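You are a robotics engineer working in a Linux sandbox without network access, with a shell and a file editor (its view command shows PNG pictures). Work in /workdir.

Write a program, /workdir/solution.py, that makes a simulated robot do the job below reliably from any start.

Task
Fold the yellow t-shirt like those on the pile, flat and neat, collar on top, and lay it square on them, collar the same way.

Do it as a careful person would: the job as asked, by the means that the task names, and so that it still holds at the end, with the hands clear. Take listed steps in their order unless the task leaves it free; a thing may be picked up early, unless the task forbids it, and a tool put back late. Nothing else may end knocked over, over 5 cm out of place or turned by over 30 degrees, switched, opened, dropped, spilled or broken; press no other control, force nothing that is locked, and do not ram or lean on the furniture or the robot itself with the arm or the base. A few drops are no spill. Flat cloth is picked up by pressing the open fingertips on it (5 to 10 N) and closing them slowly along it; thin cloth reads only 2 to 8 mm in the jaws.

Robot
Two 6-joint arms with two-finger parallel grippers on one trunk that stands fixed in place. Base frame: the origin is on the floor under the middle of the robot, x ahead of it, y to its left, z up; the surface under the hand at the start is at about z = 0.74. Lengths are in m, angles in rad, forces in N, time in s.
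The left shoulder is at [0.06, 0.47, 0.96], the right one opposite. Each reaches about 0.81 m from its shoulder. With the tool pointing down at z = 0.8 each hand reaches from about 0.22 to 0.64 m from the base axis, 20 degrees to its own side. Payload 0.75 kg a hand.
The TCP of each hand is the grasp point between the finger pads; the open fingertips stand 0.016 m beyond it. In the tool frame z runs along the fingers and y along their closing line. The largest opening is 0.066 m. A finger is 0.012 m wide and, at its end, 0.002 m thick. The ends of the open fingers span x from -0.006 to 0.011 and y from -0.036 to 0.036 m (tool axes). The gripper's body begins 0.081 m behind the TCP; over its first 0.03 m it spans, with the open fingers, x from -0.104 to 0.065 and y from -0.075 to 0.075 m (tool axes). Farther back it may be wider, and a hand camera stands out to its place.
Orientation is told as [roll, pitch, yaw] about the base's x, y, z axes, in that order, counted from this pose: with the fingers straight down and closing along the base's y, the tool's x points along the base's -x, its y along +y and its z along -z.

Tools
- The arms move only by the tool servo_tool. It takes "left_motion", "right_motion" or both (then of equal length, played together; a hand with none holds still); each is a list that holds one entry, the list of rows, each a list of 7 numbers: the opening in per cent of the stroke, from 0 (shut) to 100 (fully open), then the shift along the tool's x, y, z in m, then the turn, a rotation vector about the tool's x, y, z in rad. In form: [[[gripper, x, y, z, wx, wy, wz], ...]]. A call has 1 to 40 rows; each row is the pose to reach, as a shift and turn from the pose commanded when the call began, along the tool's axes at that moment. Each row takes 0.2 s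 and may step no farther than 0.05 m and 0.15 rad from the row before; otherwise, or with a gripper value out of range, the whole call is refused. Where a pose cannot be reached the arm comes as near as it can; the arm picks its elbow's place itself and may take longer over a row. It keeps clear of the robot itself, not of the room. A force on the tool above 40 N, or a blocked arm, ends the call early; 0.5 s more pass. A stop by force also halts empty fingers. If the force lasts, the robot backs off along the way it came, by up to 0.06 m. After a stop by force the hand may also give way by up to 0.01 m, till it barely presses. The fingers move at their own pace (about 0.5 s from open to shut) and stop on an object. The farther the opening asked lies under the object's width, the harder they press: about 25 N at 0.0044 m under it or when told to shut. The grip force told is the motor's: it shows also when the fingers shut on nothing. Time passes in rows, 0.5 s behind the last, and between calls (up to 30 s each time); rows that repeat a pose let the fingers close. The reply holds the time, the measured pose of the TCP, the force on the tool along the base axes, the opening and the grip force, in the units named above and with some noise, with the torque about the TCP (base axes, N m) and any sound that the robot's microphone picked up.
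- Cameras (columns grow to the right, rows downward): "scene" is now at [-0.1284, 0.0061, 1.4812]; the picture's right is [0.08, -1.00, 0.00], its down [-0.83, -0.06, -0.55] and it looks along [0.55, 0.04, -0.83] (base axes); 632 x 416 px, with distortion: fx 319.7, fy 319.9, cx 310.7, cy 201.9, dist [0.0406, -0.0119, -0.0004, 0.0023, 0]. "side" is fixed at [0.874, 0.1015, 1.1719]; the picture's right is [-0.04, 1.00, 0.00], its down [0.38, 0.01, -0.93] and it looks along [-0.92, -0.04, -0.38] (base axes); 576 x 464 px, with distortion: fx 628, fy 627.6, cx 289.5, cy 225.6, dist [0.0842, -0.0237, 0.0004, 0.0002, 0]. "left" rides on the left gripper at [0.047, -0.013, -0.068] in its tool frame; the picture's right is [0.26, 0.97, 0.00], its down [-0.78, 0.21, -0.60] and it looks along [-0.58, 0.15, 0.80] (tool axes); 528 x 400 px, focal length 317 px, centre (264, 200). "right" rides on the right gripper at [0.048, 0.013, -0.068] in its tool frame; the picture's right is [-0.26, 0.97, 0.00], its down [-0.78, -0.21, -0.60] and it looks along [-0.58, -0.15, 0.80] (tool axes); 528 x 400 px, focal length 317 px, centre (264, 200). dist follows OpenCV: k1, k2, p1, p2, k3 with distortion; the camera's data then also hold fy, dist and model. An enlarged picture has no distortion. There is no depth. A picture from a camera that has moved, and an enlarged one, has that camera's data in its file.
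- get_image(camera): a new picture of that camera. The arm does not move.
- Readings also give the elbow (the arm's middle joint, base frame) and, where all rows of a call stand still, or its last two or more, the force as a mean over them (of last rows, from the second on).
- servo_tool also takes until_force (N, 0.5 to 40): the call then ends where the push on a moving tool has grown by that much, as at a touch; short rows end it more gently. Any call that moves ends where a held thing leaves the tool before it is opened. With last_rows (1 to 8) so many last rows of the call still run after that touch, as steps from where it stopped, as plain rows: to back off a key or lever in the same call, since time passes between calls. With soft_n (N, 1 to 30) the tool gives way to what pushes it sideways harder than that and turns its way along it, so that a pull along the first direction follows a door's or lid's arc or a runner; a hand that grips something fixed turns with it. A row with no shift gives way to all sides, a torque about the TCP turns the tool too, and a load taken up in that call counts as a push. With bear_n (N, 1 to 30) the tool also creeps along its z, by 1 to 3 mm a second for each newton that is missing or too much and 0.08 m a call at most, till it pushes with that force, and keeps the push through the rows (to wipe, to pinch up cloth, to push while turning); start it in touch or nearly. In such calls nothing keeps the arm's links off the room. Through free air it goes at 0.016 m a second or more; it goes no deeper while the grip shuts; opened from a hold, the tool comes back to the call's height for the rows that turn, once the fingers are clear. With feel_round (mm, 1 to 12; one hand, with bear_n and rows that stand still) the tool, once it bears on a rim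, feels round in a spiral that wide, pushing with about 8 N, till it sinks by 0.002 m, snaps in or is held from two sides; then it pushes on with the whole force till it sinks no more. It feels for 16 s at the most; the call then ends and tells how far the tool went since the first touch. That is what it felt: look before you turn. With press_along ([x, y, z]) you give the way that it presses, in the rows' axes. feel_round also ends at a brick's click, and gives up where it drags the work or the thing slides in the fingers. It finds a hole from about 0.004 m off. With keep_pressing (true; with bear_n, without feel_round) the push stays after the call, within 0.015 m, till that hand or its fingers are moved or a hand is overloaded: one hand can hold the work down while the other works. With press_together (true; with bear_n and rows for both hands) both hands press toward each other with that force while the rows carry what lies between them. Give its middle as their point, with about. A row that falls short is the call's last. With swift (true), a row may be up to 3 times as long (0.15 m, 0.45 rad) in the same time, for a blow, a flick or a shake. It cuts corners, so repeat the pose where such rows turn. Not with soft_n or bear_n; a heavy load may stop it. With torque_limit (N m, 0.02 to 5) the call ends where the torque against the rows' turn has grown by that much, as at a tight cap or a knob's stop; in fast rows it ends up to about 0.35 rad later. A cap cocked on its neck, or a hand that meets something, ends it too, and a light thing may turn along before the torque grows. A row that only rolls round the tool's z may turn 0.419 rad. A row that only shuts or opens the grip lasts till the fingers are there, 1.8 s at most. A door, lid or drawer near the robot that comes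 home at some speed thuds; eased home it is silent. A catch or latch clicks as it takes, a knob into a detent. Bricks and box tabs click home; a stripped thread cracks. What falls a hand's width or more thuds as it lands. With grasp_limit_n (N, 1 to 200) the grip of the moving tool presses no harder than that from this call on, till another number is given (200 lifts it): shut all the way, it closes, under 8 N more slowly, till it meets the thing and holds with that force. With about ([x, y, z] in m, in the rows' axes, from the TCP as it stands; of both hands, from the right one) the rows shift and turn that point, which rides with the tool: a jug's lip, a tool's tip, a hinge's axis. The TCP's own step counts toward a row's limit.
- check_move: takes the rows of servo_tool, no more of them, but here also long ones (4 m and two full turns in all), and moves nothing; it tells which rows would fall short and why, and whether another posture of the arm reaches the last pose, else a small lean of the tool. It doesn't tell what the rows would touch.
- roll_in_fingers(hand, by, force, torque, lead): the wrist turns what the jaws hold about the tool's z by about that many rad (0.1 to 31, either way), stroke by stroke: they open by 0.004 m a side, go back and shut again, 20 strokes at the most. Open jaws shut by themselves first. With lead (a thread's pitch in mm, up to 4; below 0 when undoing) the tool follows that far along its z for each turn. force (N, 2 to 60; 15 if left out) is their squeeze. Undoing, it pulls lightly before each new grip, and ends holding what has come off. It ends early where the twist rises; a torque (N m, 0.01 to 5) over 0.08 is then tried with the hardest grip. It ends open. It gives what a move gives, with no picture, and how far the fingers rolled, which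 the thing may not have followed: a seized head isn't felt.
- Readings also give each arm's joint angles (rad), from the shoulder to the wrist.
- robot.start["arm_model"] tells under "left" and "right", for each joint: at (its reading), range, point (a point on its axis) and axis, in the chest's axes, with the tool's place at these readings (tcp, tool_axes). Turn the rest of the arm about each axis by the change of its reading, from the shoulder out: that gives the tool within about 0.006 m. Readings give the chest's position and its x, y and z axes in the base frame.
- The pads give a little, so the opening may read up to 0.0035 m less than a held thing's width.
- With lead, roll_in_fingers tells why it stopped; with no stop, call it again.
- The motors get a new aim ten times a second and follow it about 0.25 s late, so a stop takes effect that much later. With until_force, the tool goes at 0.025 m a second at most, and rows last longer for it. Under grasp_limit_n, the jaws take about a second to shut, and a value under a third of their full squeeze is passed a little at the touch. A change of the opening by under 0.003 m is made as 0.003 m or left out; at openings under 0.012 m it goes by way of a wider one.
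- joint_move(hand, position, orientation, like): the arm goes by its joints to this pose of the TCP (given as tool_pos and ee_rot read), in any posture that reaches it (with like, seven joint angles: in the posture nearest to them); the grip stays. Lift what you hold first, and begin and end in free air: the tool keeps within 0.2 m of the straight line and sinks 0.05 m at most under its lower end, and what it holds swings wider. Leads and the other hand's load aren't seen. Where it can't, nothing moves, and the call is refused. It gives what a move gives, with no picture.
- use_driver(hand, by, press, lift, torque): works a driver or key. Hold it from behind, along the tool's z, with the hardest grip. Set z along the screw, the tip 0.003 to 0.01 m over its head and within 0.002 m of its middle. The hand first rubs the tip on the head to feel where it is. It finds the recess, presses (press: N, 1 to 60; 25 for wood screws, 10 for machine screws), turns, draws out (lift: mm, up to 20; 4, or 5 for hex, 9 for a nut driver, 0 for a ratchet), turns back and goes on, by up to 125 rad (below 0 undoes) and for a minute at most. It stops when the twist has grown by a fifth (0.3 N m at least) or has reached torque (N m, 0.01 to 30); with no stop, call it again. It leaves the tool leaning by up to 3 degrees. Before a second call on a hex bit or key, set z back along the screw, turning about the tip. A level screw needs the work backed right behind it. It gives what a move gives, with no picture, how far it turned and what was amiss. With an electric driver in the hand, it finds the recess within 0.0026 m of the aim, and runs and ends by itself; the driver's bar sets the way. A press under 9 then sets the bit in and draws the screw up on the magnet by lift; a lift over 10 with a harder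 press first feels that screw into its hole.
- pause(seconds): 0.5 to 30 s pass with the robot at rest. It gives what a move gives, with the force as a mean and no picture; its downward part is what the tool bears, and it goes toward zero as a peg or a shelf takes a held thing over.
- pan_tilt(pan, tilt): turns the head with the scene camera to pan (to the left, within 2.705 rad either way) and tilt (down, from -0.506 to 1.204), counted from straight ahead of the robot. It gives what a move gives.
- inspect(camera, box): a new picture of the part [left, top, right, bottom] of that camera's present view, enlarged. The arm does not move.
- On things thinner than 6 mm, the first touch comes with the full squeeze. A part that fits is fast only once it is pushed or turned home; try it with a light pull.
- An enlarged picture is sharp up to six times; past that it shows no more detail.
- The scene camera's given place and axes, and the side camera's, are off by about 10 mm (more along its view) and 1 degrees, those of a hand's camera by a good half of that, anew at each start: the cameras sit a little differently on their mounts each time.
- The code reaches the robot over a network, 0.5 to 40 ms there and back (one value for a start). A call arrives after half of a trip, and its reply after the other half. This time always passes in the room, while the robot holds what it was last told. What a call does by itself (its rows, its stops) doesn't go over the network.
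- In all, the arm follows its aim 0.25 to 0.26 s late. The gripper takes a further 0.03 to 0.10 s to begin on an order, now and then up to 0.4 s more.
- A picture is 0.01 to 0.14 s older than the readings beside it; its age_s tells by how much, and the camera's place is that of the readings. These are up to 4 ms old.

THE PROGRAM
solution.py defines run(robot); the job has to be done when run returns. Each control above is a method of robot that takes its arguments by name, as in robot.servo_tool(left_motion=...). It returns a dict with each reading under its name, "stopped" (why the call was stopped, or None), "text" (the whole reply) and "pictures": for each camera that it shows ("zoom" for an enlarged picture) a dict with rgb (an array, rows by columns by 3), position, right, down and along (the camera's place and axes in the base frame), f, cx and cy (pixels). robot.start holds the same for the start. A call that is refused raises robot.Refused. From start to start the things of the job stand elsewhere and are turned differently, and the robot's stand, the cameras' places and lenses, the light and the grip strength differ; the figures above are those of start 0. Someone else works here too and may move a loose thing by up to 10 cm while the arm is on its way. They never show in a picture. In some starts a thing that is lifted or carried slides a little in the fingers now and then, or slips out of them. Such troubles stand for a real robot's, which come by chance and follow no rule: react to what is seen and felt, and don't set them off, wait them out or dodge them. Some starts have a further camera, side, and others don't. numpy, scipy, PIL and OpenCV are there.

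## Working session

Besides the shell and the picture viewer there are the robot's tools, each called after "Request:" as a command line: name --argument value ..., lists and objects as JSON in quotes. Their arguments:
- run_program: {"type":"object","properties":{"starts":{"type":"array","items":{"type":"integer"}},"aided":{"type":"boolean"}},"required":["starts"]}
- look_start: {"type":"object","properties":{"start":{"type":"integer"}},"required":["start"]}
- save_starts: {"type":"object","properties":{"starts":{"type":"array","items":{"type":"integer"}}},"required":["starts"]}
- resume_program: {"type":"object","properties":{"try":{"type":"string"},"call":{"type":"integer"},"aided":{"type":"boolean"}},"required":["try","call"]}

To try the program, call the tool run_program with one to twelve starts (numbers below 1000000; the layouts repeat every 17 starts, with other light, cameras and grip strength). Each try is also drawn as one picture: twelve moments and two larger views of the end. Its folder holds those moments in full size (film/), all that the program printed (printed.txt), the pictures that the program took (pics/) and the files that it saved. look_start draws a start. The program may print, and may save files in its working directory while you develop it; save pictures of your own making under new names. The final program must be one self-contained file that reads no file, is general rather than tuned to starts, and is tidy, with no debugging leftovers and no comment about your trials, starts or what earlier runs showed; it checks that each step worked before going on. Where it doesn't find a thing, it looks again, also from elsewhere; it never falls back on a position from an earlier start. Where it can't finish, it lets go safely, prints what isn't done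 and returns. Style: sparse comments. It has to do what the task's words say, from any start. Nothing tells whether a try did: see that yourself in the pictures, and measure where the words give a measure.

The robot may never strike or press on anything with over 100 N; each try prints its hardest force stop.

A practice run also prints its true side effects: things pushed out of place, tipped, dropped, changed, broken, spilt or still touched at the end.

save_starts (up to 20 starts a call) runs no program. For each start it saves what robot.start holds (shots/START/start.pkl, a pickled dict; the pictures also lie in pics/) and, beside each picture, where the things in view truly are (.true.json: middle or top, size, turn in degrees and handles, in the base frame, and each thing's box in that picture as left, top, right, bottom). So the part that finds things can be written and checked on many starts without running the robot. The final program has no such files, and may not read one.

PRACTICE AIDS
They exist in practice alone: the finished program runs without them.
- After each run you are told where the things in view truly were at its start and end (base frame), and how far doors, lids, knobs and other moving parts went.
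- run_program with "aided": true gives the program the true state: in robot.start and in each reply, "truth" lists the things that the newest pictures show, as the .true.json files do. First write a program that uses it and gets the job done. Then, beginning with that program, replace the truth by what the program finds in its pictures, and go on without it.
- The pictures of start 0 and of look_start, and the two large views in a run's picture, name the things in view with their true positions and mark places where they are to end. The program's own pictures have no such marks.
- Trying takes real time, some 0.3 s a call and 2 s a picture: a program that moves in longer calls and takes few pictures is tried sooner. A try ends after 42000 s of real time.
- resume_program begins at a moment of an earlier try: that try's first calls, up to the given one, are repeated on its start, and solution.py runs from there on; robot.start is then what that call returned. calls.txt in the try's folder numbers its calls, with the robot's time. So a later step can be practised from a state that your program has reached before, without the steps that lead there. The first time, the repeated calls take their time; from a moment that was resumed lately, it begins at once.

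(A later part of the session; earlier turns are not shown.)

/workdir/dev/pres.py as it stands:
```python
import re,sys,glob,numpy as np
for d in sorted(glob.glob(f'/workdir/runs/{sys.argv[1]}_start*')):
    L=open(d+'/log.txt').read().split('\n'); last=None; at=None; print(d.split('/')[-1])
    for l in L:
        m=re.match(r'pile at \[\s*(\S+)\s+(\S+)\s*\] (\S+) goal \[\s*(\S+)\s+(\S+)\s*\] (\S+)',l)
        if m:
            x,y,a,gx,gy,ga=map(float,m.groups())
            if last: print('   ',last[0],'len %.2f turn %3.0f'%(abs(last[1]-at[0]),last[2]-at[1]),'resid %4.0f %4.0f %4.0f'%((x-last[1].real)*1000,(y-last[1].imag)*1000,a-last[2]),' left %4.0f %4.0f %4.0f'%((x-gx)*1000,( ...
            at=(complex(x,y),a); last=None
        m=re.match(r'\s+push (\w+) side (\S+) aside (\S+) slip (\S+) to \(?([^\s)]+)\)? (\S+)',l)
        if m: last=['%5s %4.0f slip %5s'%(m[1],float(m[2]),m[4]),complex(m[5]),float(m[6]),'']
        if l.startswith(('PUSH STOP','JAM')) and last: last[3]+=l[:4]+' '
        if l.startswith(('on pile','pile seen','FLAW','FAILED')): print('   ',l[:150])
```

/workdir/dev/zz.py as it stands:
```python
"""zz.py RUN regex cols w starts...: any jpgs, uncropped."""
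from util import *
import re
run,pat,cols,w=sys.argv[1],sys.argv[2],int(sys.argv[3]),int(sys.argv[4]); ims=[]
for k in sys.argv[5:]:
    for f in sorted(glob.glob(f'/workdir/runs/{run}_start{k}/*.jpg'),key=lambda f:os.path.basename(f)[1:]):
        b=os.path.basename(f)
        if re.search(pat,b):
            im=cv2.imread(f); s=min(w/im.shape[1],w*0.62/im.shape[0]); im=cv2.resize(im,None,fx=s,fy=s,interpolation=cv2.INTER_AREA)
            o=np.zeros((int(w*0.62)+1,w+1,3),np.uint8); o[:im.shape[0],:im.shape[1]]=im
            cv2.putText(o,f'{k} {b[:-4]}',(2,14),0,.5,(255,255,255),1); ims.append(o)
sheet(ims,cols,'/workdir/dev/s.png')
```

View /workdir/runs/024_start69/film.png

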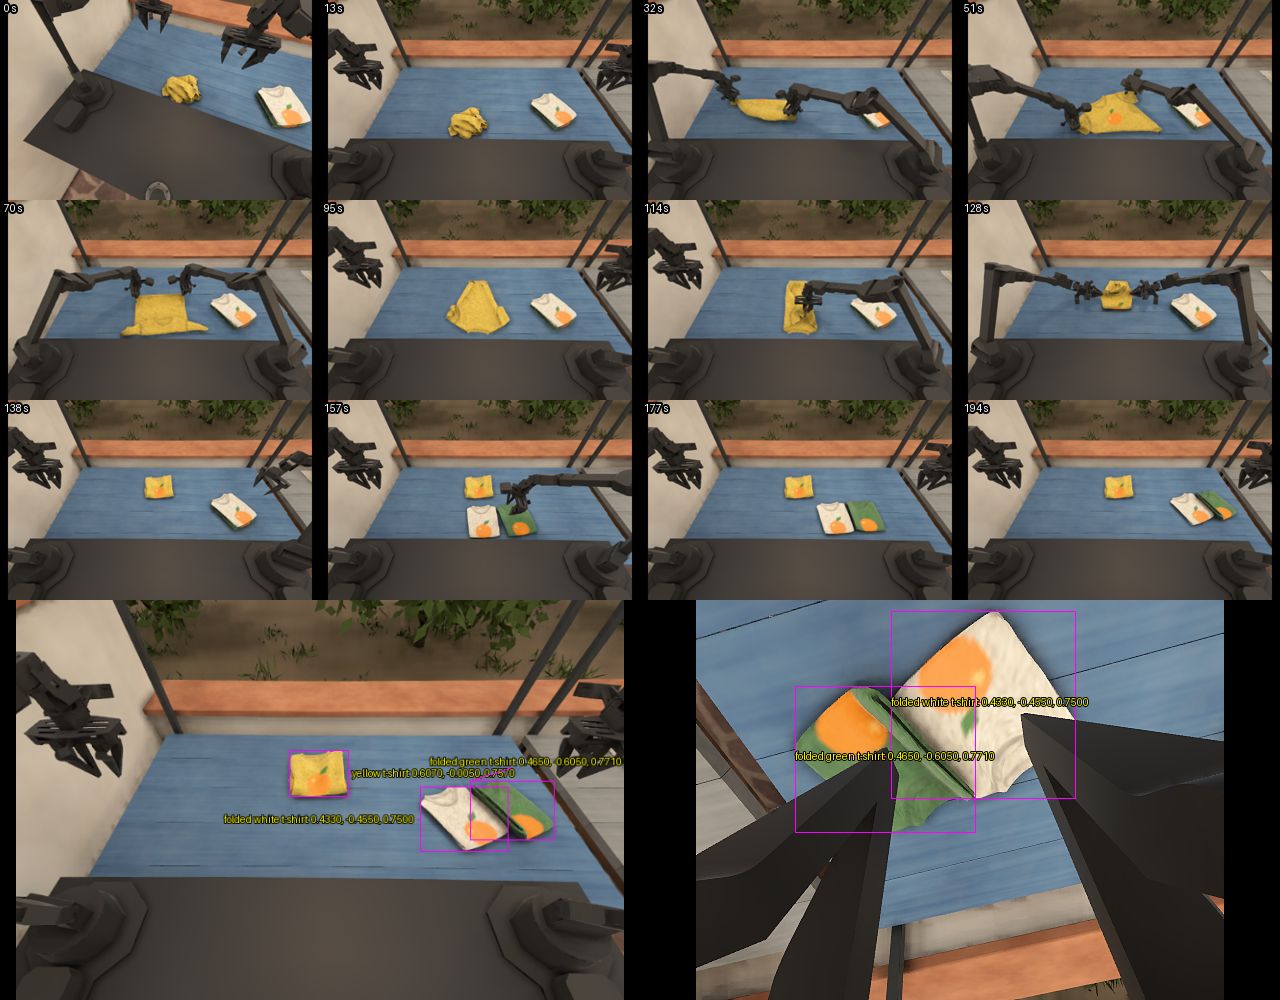

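```bash
cd /workdir/runs; for s in 62 70 76 77 81; do echo == $s; grep -E "push (left|right)|JAM|seg|level" 024_start$s/log.txt | awk '/push/{print substr($0,1,110); next} /level/{printf "%s | ", $0; next} {gsub(/\[|\]|,/," "); printf "%s%s:z%s/F%s ", ($1=="JAM"?"JAM":""), $2, $6, $14; } /push/{print ""}' | sed 's/   push/\n  push/g'; echo; done
```

```text
== 62

  push right side 180.0 aside -0.027 slip 0.1 to (0.338-0.347j) -17.0 cost 0.012 0.016 [0.16 0.33 0.33 0.33 0
   level 0.7473 risen 0.741 | 1:z5.2/F1.3 2:z5.2/F8.1 JAM3:z5.5/F11.8 3:z1.4/F9.0 4:z1.2/F9.2 5:z1.2/F9.1 6:z1.0/F9.5 
  push right side 90.0 aside -0.039 slip 0.2 to (0.354-0.096j) 2.0 cost 0.015 0.011 [0.33 0.33 0.33 0.33 0.33
   level 0.7499 risen 0.7513 | 1:z2.6/F8.6 2:z2.4/F15.3 3:z-1.9/F2.5 4:z1.0/F4.4 5:z1.6/F6.6 6:z2.5/F11.0 7:z-1.2/F8.5 8:z0.2/F4.9 9:z0.2/F2.7 
  push right side 90.0 aside -0.002 slip 0.08 to (0.344-0.007j) 5.0 cost 0.01 0.001 [0.33 0.33 0.33 0.33 0.33

  push right side -90.0 aside 0.003 slip 0.12 to (0.397-0.364j) -14.0 cost 0.016 0.012 [0.   0.16 0.33 0.33 0
   level 0.7463 risen 0.7409 | 1:z4.0/F1.7 2:z1.0/F2.3 3:z-4.9/F0.8 4:z-4.5/F-2.6 5:z-2.0/F-3.9 6:z1.6/F-3.4 7:z0.8/F-3.8 8:z0.4/F-3.4 9:z0.5/F-4.2 10:z0.1/F-4.6 
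  push right side 90.0 aside 0.033 slip -0.16 to (0.379-0.342j) -15.0 cost 0.009 0.014 [0.33 0.33 0.33 0.33 0
   level 0.749 risen 0.7497 | 1:z0.6/F-1.6 2:z0.3/F-1.8 
  push right side -90.0 aside -0.009 slip 0.16 to (0.378-0.347j) -14.0 cost 0.009 0.016 [0.33 0.33 0.33 0.33 
   level 0.7481 risen 0.7429 | 1:z-3.2/F-3.5 2:z0.8/F-3.8 
  push right side 90.0 aside 0.021 slip -0.16 to (0.381-0.343j) -15.0 cost 0.009 0.014 [0.33 0.33 0.33 0.33 0
   level 0.7488 risen 0.7497 | 1:z1.3/F1.2 2:z1.6/F3.4 
  push right side -90.0 aside -0.009 slip 0.16 to (0.381-0.348j) -14.0 cost 0.009 0.015 [0.33 0.33 0.33 0.33 
   level 0.7479 risen 0.7434 | 1:z-2.8/F-3.3 2:z1.3/F-3.8 
  push right side 90.0 aside 0.009 slip -0.16 to (0.385-0.344j) -16.0 cost 0.009 0.012 [0.33 0.33 0.33 0.33 0
   level 0.7489 risen 0.7482 | 1:z-0.2/F0.0 2:z2.2/F4.6 
  push right side -90.0 aside 0.01 slip 0.08 to (0.384-0.349j) -13.0 cost 0.009 0.014 [0.33 0.33 0.33 0.33 0.
   level 0.748 risen 0.7436 | 1:z-4.9/F-5.5 2:z1.7/F-4.1 
  push right side 90.0 aside 0.008 slip -0.08 to (0.387-0.344j) -15.0 cost 0.008 0.012 [0.33 0.33 0.33 0.33 0
   level 0.7489 risen 0.7495 | 1:z0.6/F-0.1 2:z1.9/F2.8 
  push right side -90.0 aside 0.004 slip 0.08 to (0.386-0.349j) -14.0 cost 0.008 0.014 [0.33 0.33 0.33 0.33 0
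   level 0.7481 risen 0.7429 | 1:z-4.2/F-4.2 2:z1.6/F-3.9 
  push right side 90.0 aside 0.0 slip 0.0 to (0.389-0.344j) -16.0 cost 0.008 0.012 [0.33 0.33 0.33 0.33 0.33 
   level 0.7486 risen 0.7476 | 1:z-0.8/F-0.9 2:z0.3/F-0.8 
  push right side 0.0 aside 0.042 slip -0.18 to (0.472-0.378j) -26.0 cost 0.012 0.004 [-0.16  0.16  0.33  0.3
   level 0.7465 risen 0.746 | 1:z-2.7/F-2.5 2:z4.5/F2.0 3:z-0.3/F2.9 4:z-0.5/F1.2 
  push right side -90.0 aside 0.042 slip -0.09 to (0.472-0.39j) -26.0 cost 0.01 0.001 [0.16 0.33 0.33 0.33 0.
   level 0.748 risen 0.742 | 1:z4.1/F1.5 2:z-3.9/F-1.4 3:z-5.7/F-2.0 
== 70

  push right side 90.0 aside 0.006 slip -0.01 to (0.333-0.029j) 11.0 cost 0.015 0.001 [0.33 0.33 0.33 0.33 0.
   level 0.7528 risen 0.7471 | 1:z-3.3/F-4.4 2:z1.2/F-3.5 3:z2.2/F-2.9 4:z0.4/F-4.5 5:z-0.6/F-3.6 6:z-1.1/F-3.6 7:z-1.1/F-4.1 8:z1.1/F-3.4 9:z6.5/F2.1 10:z2.0/F2.7 11:z-2.2/F3.1 12:z-0.3/F1.4 
  push right side -90.0 aside 0.01 slip 0.07 to (0.333-0.098j) 14.0 cost 0.01 0.011 [-0.16  0.    0.    0.16 
   level 0.7541 risen 0.7478 | 1:z-2.5/F-1.9 2:z9.7/F2.3 JAM3:z9.8/F9.8 JAM3:z6.3/F7.9 3:z1.1/F4.8 4:z3.5/F5.7 
  push right side 90.0 aside 0.021 slip -0.16 to (0.328-0.033j) 7.0 cost 0.01 0.003 [0.33 0.33 0.33 0.33 0.33
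   level 0.7548 risen 0.7529 | 1:z2.5/F2.7 2:z-0.8/F2.3 3:z-1.0/F1.7 
  push left side -90.0 aside -0.014 slip 0.09 to (0.37-0.183j) 17.0 cost 0.012 0.013 [0.33 0.33 0.33 0.33 0.3
   level 0.7529 risen 0.7503 | 1:z2.4/F2.7 2:z3.3/F5.7 JAM3:z0.6/F-1.8 3:z3.8/F4.4 4:z4.4/F6.1 5:z5.1/F5.2 6:z6.0/F9.4 7:z6.9/F7.8 
  push right side -90.0 aside -0.006 slip 0.01 to (0.429-0.363j) 21.0 cost 0.012 0.0 [0.33 0.33 0.33 0.33 0.3
   level 0.7486 risen 0.7425 | 1:z-1.9/F-3.7 2:z3.3/F-3.2 3:z4.2/F2.1 JAM4:z4.4/F3.8 4:z3.5/F7.9 JAM5:z3.9/F10.9 5:z3.3/F12.0 6:z-2.4/F5.8 7:z-2.0/F2.7 
== 76

  push right side 180.0 aside -0.018 slip 0.01 to (0.454-0.387j) 22.0 cost 0.01 0.018 [-0.16  0.    0.    0.1
   level 0.7491 risen 0.7435 | 1:z-1.9/F-0.8 2:z7.9/F2.9 3:z5.2/F6.9 
  push right side 90.0 aside 0.012 slip -0.04 to (0.335+0.015j) 4.0 cost 0.017 0.002 [0.33 0.33 0.33 0.33 0.3
   level 0.7519 risen 0.7462 | 1:z-6.7/F-2.6 2:z1.8/F-3.3 3:z0.4/F-4.6 4:z0.1/F-4.0 5:z1.9/F-4.5 6:z1.4/F-4.3 7:z2.0/F-3.7 8:z0.2/F-3.2 9:z1.5/F-4.1 10:z1.0/F-2.6 11:z4.2/F2.3 12:z5.7/F15.4 13:z-1.8/F3.5 14:z0.4/F6.8 15:z1.6/F6.4 
  push left side -90.0 aside -0.026 slip 0.11 to (0.419-0.19j) 28.0 cost 0.014 0.013 [0.33 0.33 0.33 0.33 0.3
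   level 0.7512 risen 0.7492 | 1:z0.6/F2.4 2:z-0.3/F2.1 3:z0.3/F3.0 4:z-0.0/F2.3 5:z-1.1/F3.2 6:z-0.8/F1.9 7:z0.6/F2.1 8:z-1.0/F1.8 9:z1.4/F2.2 
  push right side -90.0 aside -0.009 slip 0.15 to (0.512-0.37j) 21.0 cost 0.013 0.001 [0.33 0.33 0.33 0.33 0.
   level 0.7497 risen 0.7501 | 1:z-2.2/F-4.0 2:z1.0/F-4.2 3:z3.0/F-3.1 4:z3.1/F0.6 5:z2.7/F6.7 6:z2.7/F7.0 JAM7:z2.3/F6.7 7:z1.7/F10.7 
== 77

  push right side 90.0 aside 0.018 slip -0.04 to (0.344+0.044j) -7.0 cost 0.016 0.001 [0.33 0.33 0.33 0.33 0.
   level 0.7517 risen 0.7482 | 1:z-3.3/F-4.0 2:z0.5/F-4.9 3:z0.8/F-4.0 4:z1.2/F-5.2 5:z0.6/F-4.6 6:z0.2/F-3.7 7:z2.5/F1.0 8:z4.4/F6.7 9:z3.3/F11.7 10:z-3.5/F3.9 11:z0.0/F2.8 12:z1.2/F2.3 
  push left side -90.0 aside -0.004 slip -0.07 to (0.344-0.122j) 5.0 cost 0.012 0.013 [0.33 0.33 0.33 0.33 0.
   level 0.7514 risen 0.7473 | 1:z2.0/F2.0 2:z-1.4/F2.6 3:z-0.8/F2.7 4:z0.0/F2.1 5:z-0.6/F1.9 6:z0.1/F2.5 7:z-1.0/F1.4 
  push right side -90.0 aside -0.01 slip -0.06 to (0.387-0.299j) 21.0 cost 0.013 0.001 [0.16 0.33 0.33 0.33 0
   level 0.7502 risen 0.7462 | 1:z8.3/F2.0 JAM2:z6.5/F8.4 2:z2.1/F5.2 JAM3:z1.9/F7.6 3:z-1.0/F6.0 JAM4:z-0.1/F7.6 4:z-1.5/F4.2 5:z-0.4/F4.1 6:z0.0/F4.1 7:z0.0/F5.8 
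== 81

  push right side 180.0 aside -0.018 slip 0.02 to (0.344-0.328j) -10.0 cost 0.012 0.016 [0.   0.16 0.16 0.33 
   level 0.7477 risen 0.7413 | 1:z3.6/F0.3 2:z-8.1/F-2.6 3:z9.8/F1.2 4:z9.1/F9.2 JAM5:z10.4/F14.9 5:z7.4/F12.7 6:z-2.9/F6.7 7:z-3.1/F2.8 
  push right side 90.0 aside -0.032 slip 0.11 to (0.36-0.114j) 6.0 cost 0.014 0.012 [0.33 0.33 0.33 0.33 0.33
   level 0.7477 risen 0.7475 | 1:z1.8/F3.8 2:z-0.3/F2.7 3:z0.4/F1.1 4:z1.3/F1.9 5:z0.2/F1.7 6:z1.5/F1.5 7:z-1.0/F2.1 8:z-1.6/F3.3 
  push right side 90.0 aside 0.016 slip 0.06 to (0.341-0.006j) 1.0 cost 0.011 0.002 [0.33 0.33 0.33 0.33 0.33
   level 0.7472 risen 0.7473 | 1:z5.4/F2.2 2:z0.7/F2.1 3:z-2.4/F3.7 4:z1.0/F1.8 5:z0.4/F2.7 
  push left side -90.0 aside -0.042 slip 0.22 to (0.422-0.161j) 36.0 cost 0.023 0.044 [0.33 0.33 0.33 0.33 0.
   level 0.7481 risen 0.743 | 1:z0.2/F0.7 2:z-1.0/F2.8 3:z-0.4/F1.4 4:z0.3/F1.9 5:z-0.6/F2.1 6:z-0.4/F1.4 7:z-1.2/F1.7 8:z-2.0/F1.7 
  push right side -90.0 aside 0.034 slip -0.0 to (0.483-0.435j) -18.0 cost 0.019 0.01 [0.33 0.33 0.33 0.33 0.
   level 0.7506 risen 0.7447 | 1:z-5.5/F-4.3 2:z0.1/F-3.0 3:z11.1/F1.8 JAM4:z10.3/F12.4 JAM4:z8.6/F14.0 JAM4:z6.2/F9.9 JAM4:z4.0/F6.2 
  push right side -90.0 aside 0.034 slip 0.02 to (0.487-0.437j) -16.0 cost 0.016 0.01 [0.33 0.33 0.33 0.33 0.
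   level 0.7504 risen 0.7457 | 1:z-5.1/F-4.2 2:z-1.4/F-3.6 3:z2.9/F-2.2 4:z6.2/F0.1 JAM5:z7.4/F5.5 5:z7.7/F10.0 JAM6:z-2.1/F3.1 6:z-3.9/F7.4 JAM7:z-3.1/F1.6 7:z-6.2/F3.0 8:z-5.3/F-2.3 9:z-4.3/F-3.4 
  push right side 90.0 aside 0.018 slip -0.01 to (0.504-0.375j) -23.0 cost 0.01 0.0 [0.33 0.33 0.33 0.33 0.33
   level 0.7474 risen 0.7412 | 1:z-5.3/F-3.9 2:z-0.8/F-4.3 3:z0.0/F-4.1 4:z0.0/F-4.1 
```

```bash
cd /workdir/runs; grep -h -B2 -A1 JAM 024_start*/log.txt | cut -c1-200 | head -70
```

```text
   seg 1 [ 0.581 -0.415] z 5.2 lag [ 1.  2. -0.] F [-10.8, -0.9, 1.3] 
   seg 2 [ 0.563 -0.41 ] z 5.2 lag [ 8. -7.  5.] F [14.2, -2.5, 8.1] 
JAM 3 [ 0.544 -0.401] z 5.5 lag [ 13. -12.  11.] F [12.7, -3.7, 11.8] 
   seg 3 [ 0.54  -0.396] z 1.4 lag [ 9. -7.  6.] F [11.7, -3.2, 9.0] 
--
   seg 1 [0.281 0.064] z -2.5 lag [ 0. -0. -8.] F [-1.2, -1.0, -1.9] 
   seg 2 [0.294 0.044] z 9.7 lag [-1.  3.  2.] F [-4.8, -11.4, 2.3] 
JAM 3 [0.295 0.035] z 9.8 lag [-14.  18.  12.] F [2.1, 14.5, 9.8] 
JAM 3 [0.294 0.033] z 6.3 lag [-15.  16.   9.] F [1.2, 15.0, 7.9] 
   seg 3 [0.295 0.028] z 1.1 lag [-14.  11.   3.] F [1.1, 14.5, 4.8] 
--
   seg 1 [0.283 0.066] z 2.4 lag [2. 3. 4.] F [-2.8, 4.9, 2.7] 
   seg 2 [0.295 0.038] z 3.3 lag [7. 3. 7.] F [-3.3, 7.6, 5.7] 
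JAM 3 [0.3   0.022] z 0.6 lag [0. 0. 0.] F [2.7, -4.1, -1.8] stopped in row 1 (left hand): the force on the tool passed its limit at 40 N (the readings are from after the stop); the commanded pose is 
   seg 3 [0.301 0.011] z 3.8 lag [ 5.  3. 10.] F [-3.0, 6.8, 4.4] 
--
   seg 2 [ 0.34  -0.131] z 3.3 lag [-10.   3.  -3.] F [4.3, 8.1, -3.2] 
   seg 3 [ 0.347 -0.154] z 4.2 lag [-10.   9.   1.] F [1.8, 8.6, 2.1] 
JAM 4 [ 0.353 -0.178] z 4.4 lag [-12.  14.   5.] F [1.3, 9.1, 3.8] 
   seg 4 [ 0.354 -0.183] z 3.5 lag [-11.   9.   4.] F [0.2, 6.8, 7.9] 
JAM 5 [ 0.36  -0.202] z 3.9 lag [-13.  20.   8.] F [-1.3, 10.7, 10.9] 
   seg 5 [ 0.362 -0.209] z 3.3 lag [-11.  13.   8.] F [-0.6, 7.3, 12.0] 
--
   seg 5 [ 0.431 -0.217] z 2.7 lag [-5. 15.  4.] F [2.4, 8.5, 6.7] 
   seg 6 [ 0.455 -0.248] z 2.7 lag [ 1. 12.  7.] F [-0.9, 5.2, 7.0] 
JAM 7 [ 0.471 -0.271] z 2.3 lag [-1. 17.  8.] F [-0.6, 4.9, 6.7] 
   seg 7 [ 0.471 -0.274] z 1.7 lag [-1. 14.  8.] F [4.1, 6.5, 10.7] 
--
   level 0.7502 risen 0.7462
   seg 1 [ 0.339 -0.028] z 8.3 lag [1. 4. 3.] F [-5.4, -8.6, 2.0] 
JAM 2 [ 0.333 -0.047] z 6.5 lag [-3. 16. 10.] F [3.4, 13.9, 8.4] 
   seg 2 [ 0.331 -0.05 ] z 2.1 lag [-5. 13.  5.] F [4.0, 13.4, 5.2] 
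JAM 3 [ 0.328 -0.076] z 1.9 lag [-7. 18.  7.] F [3.0, 11.4, 7.6] 
   seg 3 [ 0.328 -0.08 ] z -1.0 lag [-7. 14.  4.] F [2.2, 12.0, 6.0] 
JAM 4 [ 0.328 -0.11 ] z -0.1 lag [-7. 15.  4.] F [3.6, 11.0, 7.6] 
   seg 4 [ 0.33  -0.114] z -1.5 lag [-5. 11.  3.] F [3.4, 10.0, 4.2] 
--
   seg 3 [ 0.562 -0.373] z 9.8 lag [-0.  4. -0.] F [-11.3, -2.5, 1.2] 
   seg 4 [ 0.548 -0.369] z 9.1 lag [11. -7.  9.] F [13.0, -1.5, 9.2] 
JAM 5 [ 0.527 -0.361] z 10.4 lag [ 17. -11.  17.] F [13.4, -2.5, 14.9] 
   seg 5 [ 0.524 -0.357] z 7.4 lag [13. -7. 14.] F [12.7, -1.1, 12.7] 
--
   seg 2 [ 0.401 -0.097] z 0.1 lag [-5. -1. -8.] F [-0.5, -0.8, -3.0] 
   seg 3 [ 0.428 -0.111] z 11.1 lag [-2.  4.  3.] F [-5.2, -5.5, 1.8] 
JAM 4 [ 0.434 -0.112] z 10.3 lag [-18.  20.  13.] F [-10.1, -3.7, 12.4] 
JAM 4 [ 0.44  -0.117] z 8.6 lag [-12.  20.  11.] F [-3.7, 4.5, 14.0] 
JAM 4 [ 0.443 -0.119] z 6.2 lag [-9. 18.  9.] F [0.0, 7.0, 9.9] 
JAM 4 [ 0.443 -0.122] z 4.0 lag [-8. 15.  7.] F [2.2, 8.5, 6.2] 
     truth [[0.518, -0.158, 0.79], [0.516, -0.252, 0.793], [0.448, -0.273, 0.793], [0.482, -0.24, 0.786]] neck [0.558, -0.181, 0.779] open 0.3 top 0.82 [([0.453, -0.235], -67.0)]
--
   seg 3 [ 0.48  -0.187] z 2.9 lag [-5. -2. -7.] F [-0.9, -1.1, -2.2] 
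   seg 4 [ 0.497 -0.208] z 6.2 lag [-5.  3. -1.] F [-4.8, -3.4, 0.1] 
JAM 5 [ 0.51  -0.223] z 7.4 lag [-7. 16.  7.] F [-7.6, -2.3, 5.5] 
   seg 5 [ 0.513 -0.227] z 7.7 lag [-3. 12.  7.] F [1.9, 6.3, 10.0] 
JAM 6 [ 0.52  -0.243] z -2.1 lag [-7. 20.  4.] F [3.1, 5.3, 3.1] 
   seg 6 [ 0.524 -0.253] z -3.9 lag [-4. 14.  2.] F [4.7, 7.4, 7.4] 
JAM 7 [ 0.531 -0.277] z -3.1 lag [-5. 20. -1.] F [6.7, 6.0, 1.6] 
   seg 7 [ 0.532 -0.287] z -6.2 lag [-4. 10. -4.] F [7.5, 6.5, 3.0] 
```

```bash
cd /workdir/dev; cat fs.py; python3 zz.py 024 'stacked' 4 480 62 65 68 69 70 71 73 74 76 77 78 81; cp s.png s1.png; python3 fs.py 024 300 65 71 73 77; cp s.png s2.png; python3 pres.py 024 | cut -c1-200
```

```text
"""fs.py RUN w starts: last strip, raised, first bundle per start."""
from big import *
run,w=sys.argv[1],int(sys.argv[2]); cols=[]
for k in sys.argv[3:]:
    d=f'/workdir/runs/{run}_start{k}'
    g=lambda p:sorted(glob.glob(d+'/v*'+p+'_raw.png'))
    if not g('bundle'): continue
    cols.append(np.vstack([tile(f,w) for f in (g('fold_sides')[-1],g('fold_half')[0],g('bundle')[0])]))
sheet(cols,len(cols) if len(cols)<7 else (len(cols)+1)//2,'/workdir/dev/s.png')
024_start62
    right  180 slip   0.1 len 0.14 turn  11 resid    3   11   -9  left   -1 -335  -30 JAM  
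    right   90 slip   0.2 len 0.24 turn  28 resid    7    0    5  left   19  -95    3 
    FAILED a move was stopped
    right   90 slip  0.08 len 0.09 turn  -2 resid   19  -88    5  left -104  293   38 
    right  -90 slip  0.12 len 0.27 turn -24 resid  -30   -6    1  left -100   18   15 
    right   90 slip -0.16 len 0.03 turn  -2 resid    1   10    1  left  -87   56   14 
    right  -90 slip  0.16 len 0.02 turn   0 resid   -4  -10   -1  left  -93   31   13 
    right   90 slip -0.16 len 0.02 turn   0 resid    2   10    1  left  -84   55   14 
    right  -90 slip  0.16 len 0.02 turn   0 resid   -3   -9   -2  left  -89   31   12 
    right   90 slip -0.16 len 0.01 turn   0 resid    1   10    4  left  -81   54   16 
    right  -90 slip  0.08 len 0.02 turn  -1 resid   -2   -9   -2  left  -85   30   13 
    right   90 slip -0.08 len 0.01 turn   0 resid    2   10    2  left  -78   54   15 
    right  -90 slip  0.08 len 0.02 turn  -1 resid   -1   -9   -2  left  -82   30   12 
    right   90 slip   0.0 len 0.01 turn   0 resid    2    9    3  left  -76   53   15 
    right    0 slip -0.18 len 0.09 turn -13 resid   14   15    5  left   19   25    7 
024_start65
    right   90 slip -0.05 len 0.30 turn -35 resid    5    0    4  left    0   -4    7 
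    pile seen [-0.002 -0.001]
    FLAW the folded shirt is not the size of the others
    on pile [-0.003 -0.003] -9 corners [[0.012, -0.001], [0.018, 0.035], [-0.019, -0.005], [-0.025, -0.041]]
    FLAW the shirt does not lie square on the pile
     left  -90 slip -0.03 len 0.28 turn  33 resid   12    5    2  left   13   19    5 
024_start68
    FLAW the folded shirt is not square
    right  180 slip  0.01 len 0.16 turn   5 resid   -7  -19    8  left    0 -443    9 
    right   90 slip  0.06 len 0.44 turn -13 resid   44   -4  -14  left   57  -12  -18 
     left  -90 slip -0.14 len 0.12 turn  14 resid   17    1    0  left   15 -117   -4 
    right   90 slip  0.17 len 0.12 turn   7 resid    6   -1    6  left   21    4    9 
    pile seen [-0.001 -0.001]
    on pile [-0.005 -0.013] -5 corners [[-0.002, -0.013], [0.008, 0.005], [-0.009, -0.013], [-0.019, -0.031]]
    FLAW the shirt does not lie square on the pile
     left  -90 slip   0.2 len 0.23 turn  26 resid  -14   -8   -4  left  -82  240   34 
    right  -90 slip  0.12 len 0.26 turn -29 resid  -27   -3   -6  left  -41   -9   -1 
    right    0 slip  0.16 len 0.05 turn   2 resid    6   -7    1  left   10  -19    2 
024_start69
    right   90 slip -0.19 len 0.44 turn -25 resid  -22   -5    0  left  -26   -2    0 
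    FAILED a move was stopped
    right   90 slip -0.16 len 0.08 turn   0 resid   -6  -77    0  left  -89  425  -25 
    right  -90 slip  0.01 len 0.19 turn   6 resid   -2    9   -5  left  -64  241  -24 
    right  -90 slip  0.03 len 0.25 turn  22 resid   -3   12   -5  left    5   10   -7 
024_start70
    FLAW the folded shirt is not the size of the others
    right   90 slip -0.01 len 0.34 turn -10 resid  -28    1   10  left  -31   -3   12 
    right  -90 slip  0.07 len 0.08 turn  -7 resid   -6    5   -5  left   -9  -68    0 JAM  JAM  
    right   90 slip -0.16 len 0.06 turn  -2 resid  -13    6    6  left  -21   -2    4 
    pile seen [-0. -0.]
    FLAW the folded shirt is not the size of the others
    on pile [0.002 0.004] -5 corners [[0.005, 0.017], [0.018, 0.034], [-0.0, -0.009], [-0.014, -0.026]]
    FLAW the shirt does not lie square on the pile
     left  -90 slip  0.09 len 0.17 turn   4 resid    3   -9   -1  left  -56  167   -5 JAM  
    right  -90 slip  0.01 len 0.18 turn   5 resid   19   12    8  left   19    8    8 JAM  JAM  
024_start71
    right  180 slip -0.08 len 0.07 turn   0 resid   -6    6   -8  left   46 -290    1 
    right   90 slip  0.08 len 0.29 turn   0 resid   21   -1   -6  left   16  -10   -5 
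    pile seen [-0.001 -0.003]
    on pile [-0.006  0.007] -9 corners [[-0.0, -0.001], [0.02, 0.031], [-0.011, 0.016], [-0.031, -0.016]]
    FLAW the shirt does not lie square on the pile
     left  -90 slip  0.12 len 0.18 turn  26 resid  -11  -10   -6  left  -69   92    5 
    right  -90 slip  0.08 len 0.11 turn  -3 resid    1   -8    1  left  -28  -14    3 
    right    0 slip  0.08 len 0.03 turn  -2 resid  -26  -10    0  left  -26  -13    1 
    right    0 slip  0.16 len 0.03 turn   0 resid  -26  -13    2  left  -24  -14    3 
024_start73
    FLAW the folded shirt is not the size of the others
    right   90 slip  0.12 len 0.28 turn  25 resid   21    9   -3  left   60 -197    3 
    right  180 slip -0.08 len 0.04 turn  -2 resid    1    2    1  left   16 -195    2 
    right   90 slip   0.0 len 0.19 turn   0 resid    7    2    1  left    7    1    3 
    pile seen [-0.001 -0.001]
    FLAW the folded shirt is not the size of the others
    on pile [-0.003 -0.002] -6 corners [[0.001, 0.0], [0.013, 0.022], [-0.008, -0.004], [-0.02, -0.026]]
    FLAW the shirt does not lie square on the pile
     left  -90 slip  0.01 len 0.24 turn   7 resid    9    2    0  left   14  257   30 
    right  -90 slip -0.12 len 0.25 turn -29 resid   -4   -9   -4  left  -11   -4   -3 
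024_start74
    right  180 slip  0.01 len 0.07 turn   7 resid  -10   -5    6  left  -14 -349  -13 
    right   90 slip  0.01 len 0.34 turn  10 resid    5    5    1  left   16   -1   -2 
    pile seen [-0.     0.001]
    on pile [-0.009  0.002] -2 corners [[-0.017, 0.007], [0.004, 0.013], [-0.002, -0.002], [-0.023, -0.008]]
     left  -90 slip  0.17 len 0.18 turn  10 resid    1   -4   -2  left    0  188   32 
    right  -90 slip  0.04 len 0.19 turn -28 resid  -14   -3   -4  left  -11   -9    0 
024_start76
    right  180 slip  0.01 len 0.06 turn   5 resid    1  -13    7  left  116 -415   29 
    right   90 slip -0.04 len 0.43 turn -25 resid   -6    2    4  left  -10    2    8 
    pile seen [-0.    -0.001]
    on pile [-0.002 -0.01 ] -1 corners [[-0.007, -0.007], [0.006, -0.003], [0.002, -0.014], [-0.011, -0.018]]
     left  -90 slip  0.11 len 0.22 turn  19 resid  -13  -13   -2  left -105  164    9 
    right  -90 slip  0.15 len 0.20 turn  -5 resid    1    6    4  left    2    3    8 JAM  
024_start77
    right   90 slip -0.04 len 0.34 turn -29 resid   11    0    1  left   11   -6    2 
    pile seen [-0.     0.002]
    on pile [0.002 0.   ] -2 corners [[-0.001, 0.003], [0.013, 0.012], [0.005, -0.002], [-0.009, -0.011]]
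     left  -90 slip -0.07 len 0.17 turn   9 resid   14    0    1  left  -30  172  -16 
    right  -90 slip -0.06 len 0.18 turn  15 resid   10    7    6  left    9    2    5 JAM  JAM  JAM  
024_start78
    right  180 slip   0.0 len 0.09 turn   3 resid    0   16   -5  left   69 -365    6 
    right   90 slip  0.08 len 0.38 turn   0 resid   47    9  -10  left   45   13   -4 
     left  -90 slip -0.16 len 0.12 turn   0 resid    3   -2   -2  left   21 -108   -6 
    right   90 slip  0.17 len 0.11 turn   9 resid   10   -2    6  left   18   -4    9 
    pile seen [-0.    -0.001]
    FLAW the folded shirt is not square
    on pile [-0.014 -0.004] -9 corners [[-0.008, -0.012], [0.012, 0.02], [-0.02, 0.003], [-0.039, -0.028]]
    FLAW the shirt does not lie square on the pile
     left  -90 slip   0.1 len 0.19 turn  16 resid   -3   -7   -3  left  -72  175   14 
    right  -90 slip  0.06 len 0.20 turn -11 resid   -8  -14   -3  left  -10  -22    0 
    right   90 slip -0.16 len 0.02 turn   0 resid   -8   14    9  left  -18    8    9 
024_start81
    right  180 slip  0.02 len 0.16 turn  14 resid    9    5   -8  left   14 -325  -18 JAM  
    right   90 slip  0.11 len 0.21 turn  24 resid    3    5    7  left   24 -111   13 
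    right   90 slip  0.06 len 0.11 turn -12 resid    7    7   -7  left    9   -1   -6 
    pile seen [-0.    -0.001]
    on pile [0.    0.005] -3 corners [[0.003, 0.007], [0.008, 0.018], [-0.003, 0.003], [-0.008, -0.008]]
     left  -90 slip  0.22 len 0.18 turn  41 resid  -10  -10    3  left  -89  205   63 
    right  -90 slip  -0.0 len 0.27 turn -57 resid  -29  201   44  left  -47  142   50 JAM  JAM  JAM  JAM  
    right  -90 slip  0.02 len 0.21 turn -42 resid   -9   -8   -1  left  -23  -69    7 JAM  JAM  JAM  
    right   90 slip -0.01 len 0.07 turn  -6 resid   -8   12    7  left   -5   13    8 
```

View /workdir/dev/s1.png

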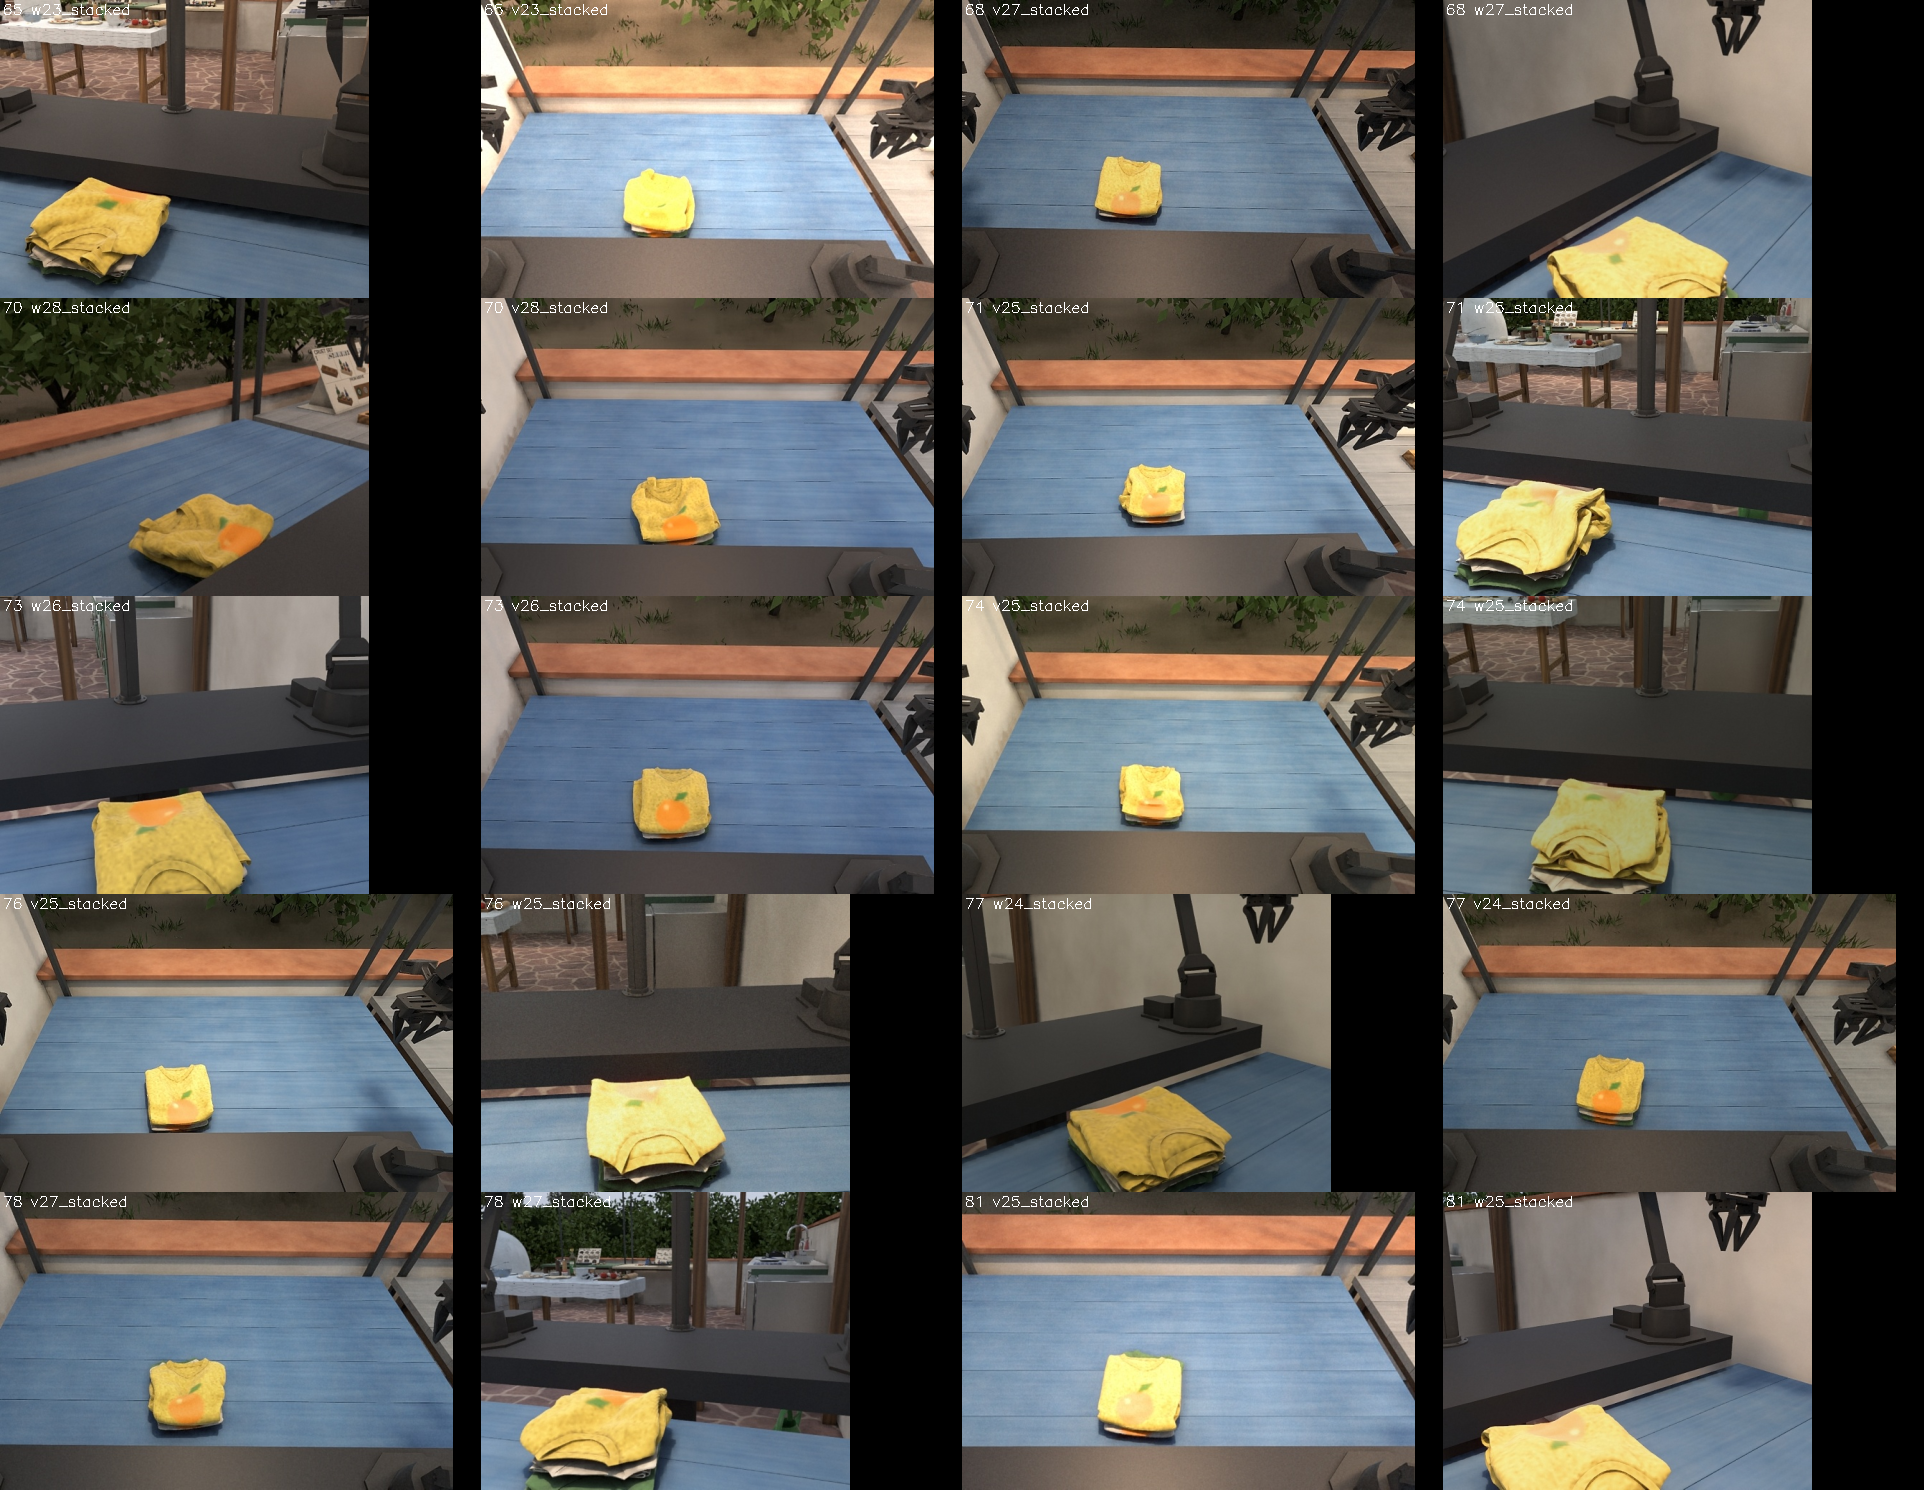

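View /workdir/dev/s2.png

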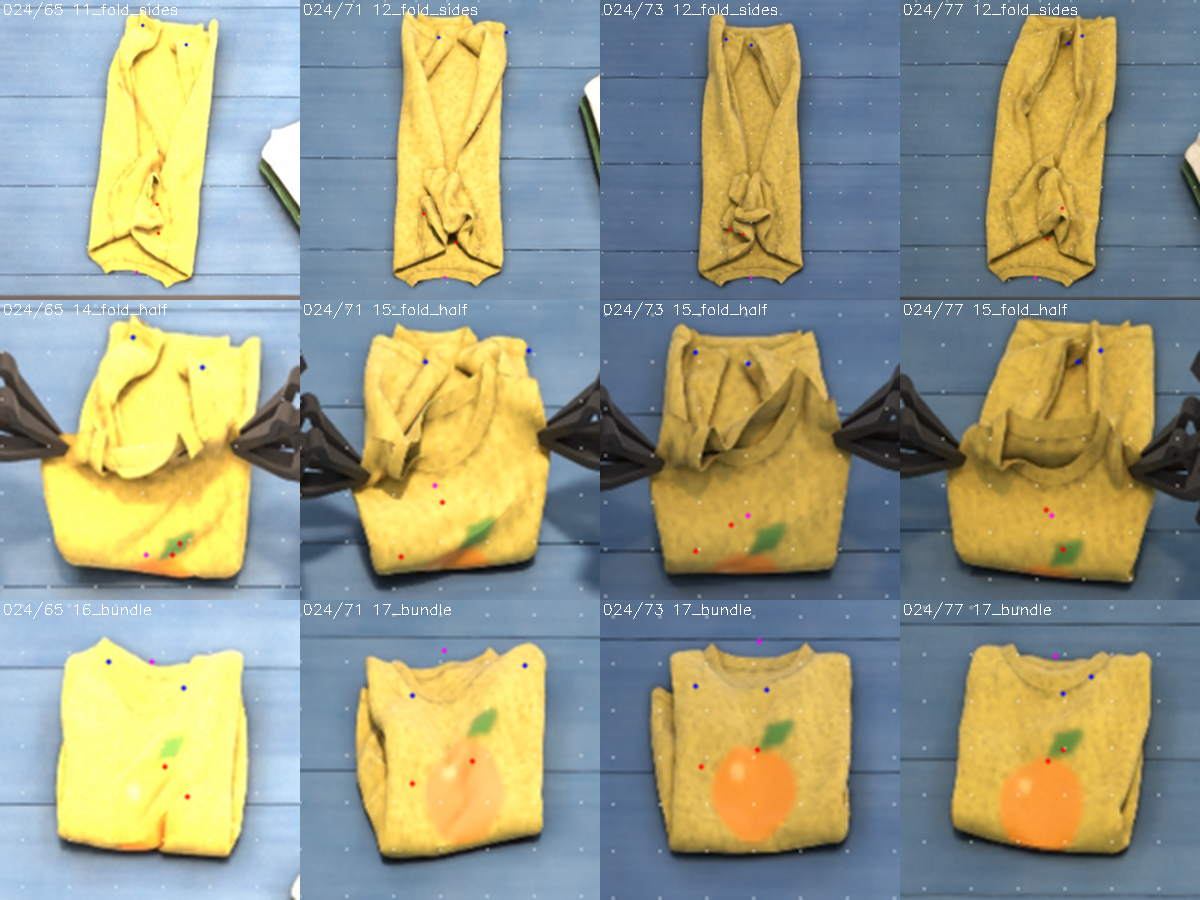

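```bash
cd /workdir/dev; cat zz.py; python3 zz.py 024 'landed' 4 480 62 65 68 69 70 71 73 74 76 77 78 81; cp s.png s1.png; for s in 62 68 71 73 74 77 78; do echo == $s; grep -A3 "hem end" ../runs/024_start$s/log.txt | cut -c1-170; done
```

```text
"""zz.py RUN regex cols w starts...: any jpgs, uncropped."""
from util import *
import re
run,pat,cols,w=sys.argv[1],sys.argv[2],int(sys.argv[3]),int(sys.argv[4]); ims=[]
for k in sys.argv[5:]:
    for f in sorted(glob.glob(f'/workdir/runs/{run}_start{k}/*.jpg'),key=lambda f:os.path.basename(f)[1:]):
        b=os.path.basename(f)
        if re.search(pat,b):
            im=cv2.imread(f); s=min(w/im.shape[1],w*0.62/im.shape[0]); im=cv2.resize(im,None,fx=s,fy=s,interpolation=cv2.INTER_AREA)
            o=np.zeros((int(w*0.62)+1,w+1,3),np.uint8); o[:im.shape[0],:im.shape[1]]=im
            cv2.putText(o,f'{k} {b[:-4]}',(2,14),0,.5,(255,255,255),1); ims.append(o)
sheet(ims,cols,'/workdir/dev/s.png')
== 62
hem end -0.403 goal [0.658 0.018] from [ 0.302 -0.012] span 0.164
landed t=159.9 real=4463  
     l [0.6523, 0.1121, 0.7901] err [ 0 -1  4] rerr 0.01 F [-2.2, 1.0, 3.0] w 0.0036 32.9
     r [0.6498, -0.0734, 0.793] err [-1  4  5] rerr 0.02 F [-3.1, -1.1, 3.0] w 0.0029 33.5
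== 68
hem end -0.41 goal [0.659 0.007] from [0.293 0.011] span 0.166
landed t=125.7 real=3555  
     l [0.66, 0.1033, 0.7926] err [3 0 4] rerr 0.01 F [1.4, -0.6, 2.0] w 0.0033 32.7
     r [0.6475, -0.085, 0.7925] err [-1  4  7] rerr 0.01 F [0.7, 0.0, 1.8] w 0.0039 4.5
== 71
hem end -0.408 goal [ 0.662 -0.006] from [ 0.3   -0.002] span 0.16
landed t=121.8 real=3457  
     l [0.6545, 0.0815, 0.7915] err [-2 -5  3] rerr 0.02 F [-1.2, 0.4, 2.9] w 0.0036 23.4
     r [0.6511, -0.0933, 0.7871] err [-4  6  2] rerr 0.02 F [-9.8, -3.0, 3.7] w 0.0032 7.5
== 73
hem end -0.411 goal [ 0.666 -0.   ] from [0.299 0.002] span 0.16
landed t=123.9 real=3505  
     l [0.6584, 0.0843, 0.7907] err [-2 -7  3] rerr 0.02 F [1.2, 0.0, 2.5] w 0.0038 9.9
     r [0.6537, -0.0861, 0.7908] err [-4  6  2] rerr 0.02 F [-4.1, -1.8, 2.7] w 0.0035 11.1
== 74
hem end -0.406 goal [0.658 0.002] from [ 0.292 -0.001] span 0.154
landed t=122.0 real=3693  
     l [0.6539, 0.0899, 0.7923] err [ 1 -2  4] rerr 0.01 F [-1.2, 0.4, 2.5] w 0.0044 3.1
     r [0.6515, -0.0862, 0.7916] err [1 2 3] rerr 0.01 F [2.2, 0.2, 0.7] w 0.0032 33.2
== 77
hem end -0.411 goal [0.663 0.009] from [0.298 0.049] span 0.164
landed t=127.8 real=3903  
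     l [0.6622, 0.1029, 0.7917] err [ 0 -2  3] rerr 0.01 F [-1.7, 0.4, 2.9] w 0.0035 11.1
     r [0.6483, -0.0848, 0.785] err [-2  4 -1] rerr 0.01 F [-3.9, -1.5, 2.7] w 0.0033 33.1
== 78
hem end -0.413 goal [0.667 0.002] from [0.298 0.002] span 0.16
landed t=122.4 real=3821  
     l [0.6631, 0.0928, 0.7935] err [ 2 -1  5] rerr 0.02 F [0.8, -0.6, 2.0] w 0.0034 21.1
     r [0.6602, -0.0855, 0.7917] err [1 3 4] rerr 0.01 F [1.5, 0.1, 1.5] w 0.0028 1.9
```

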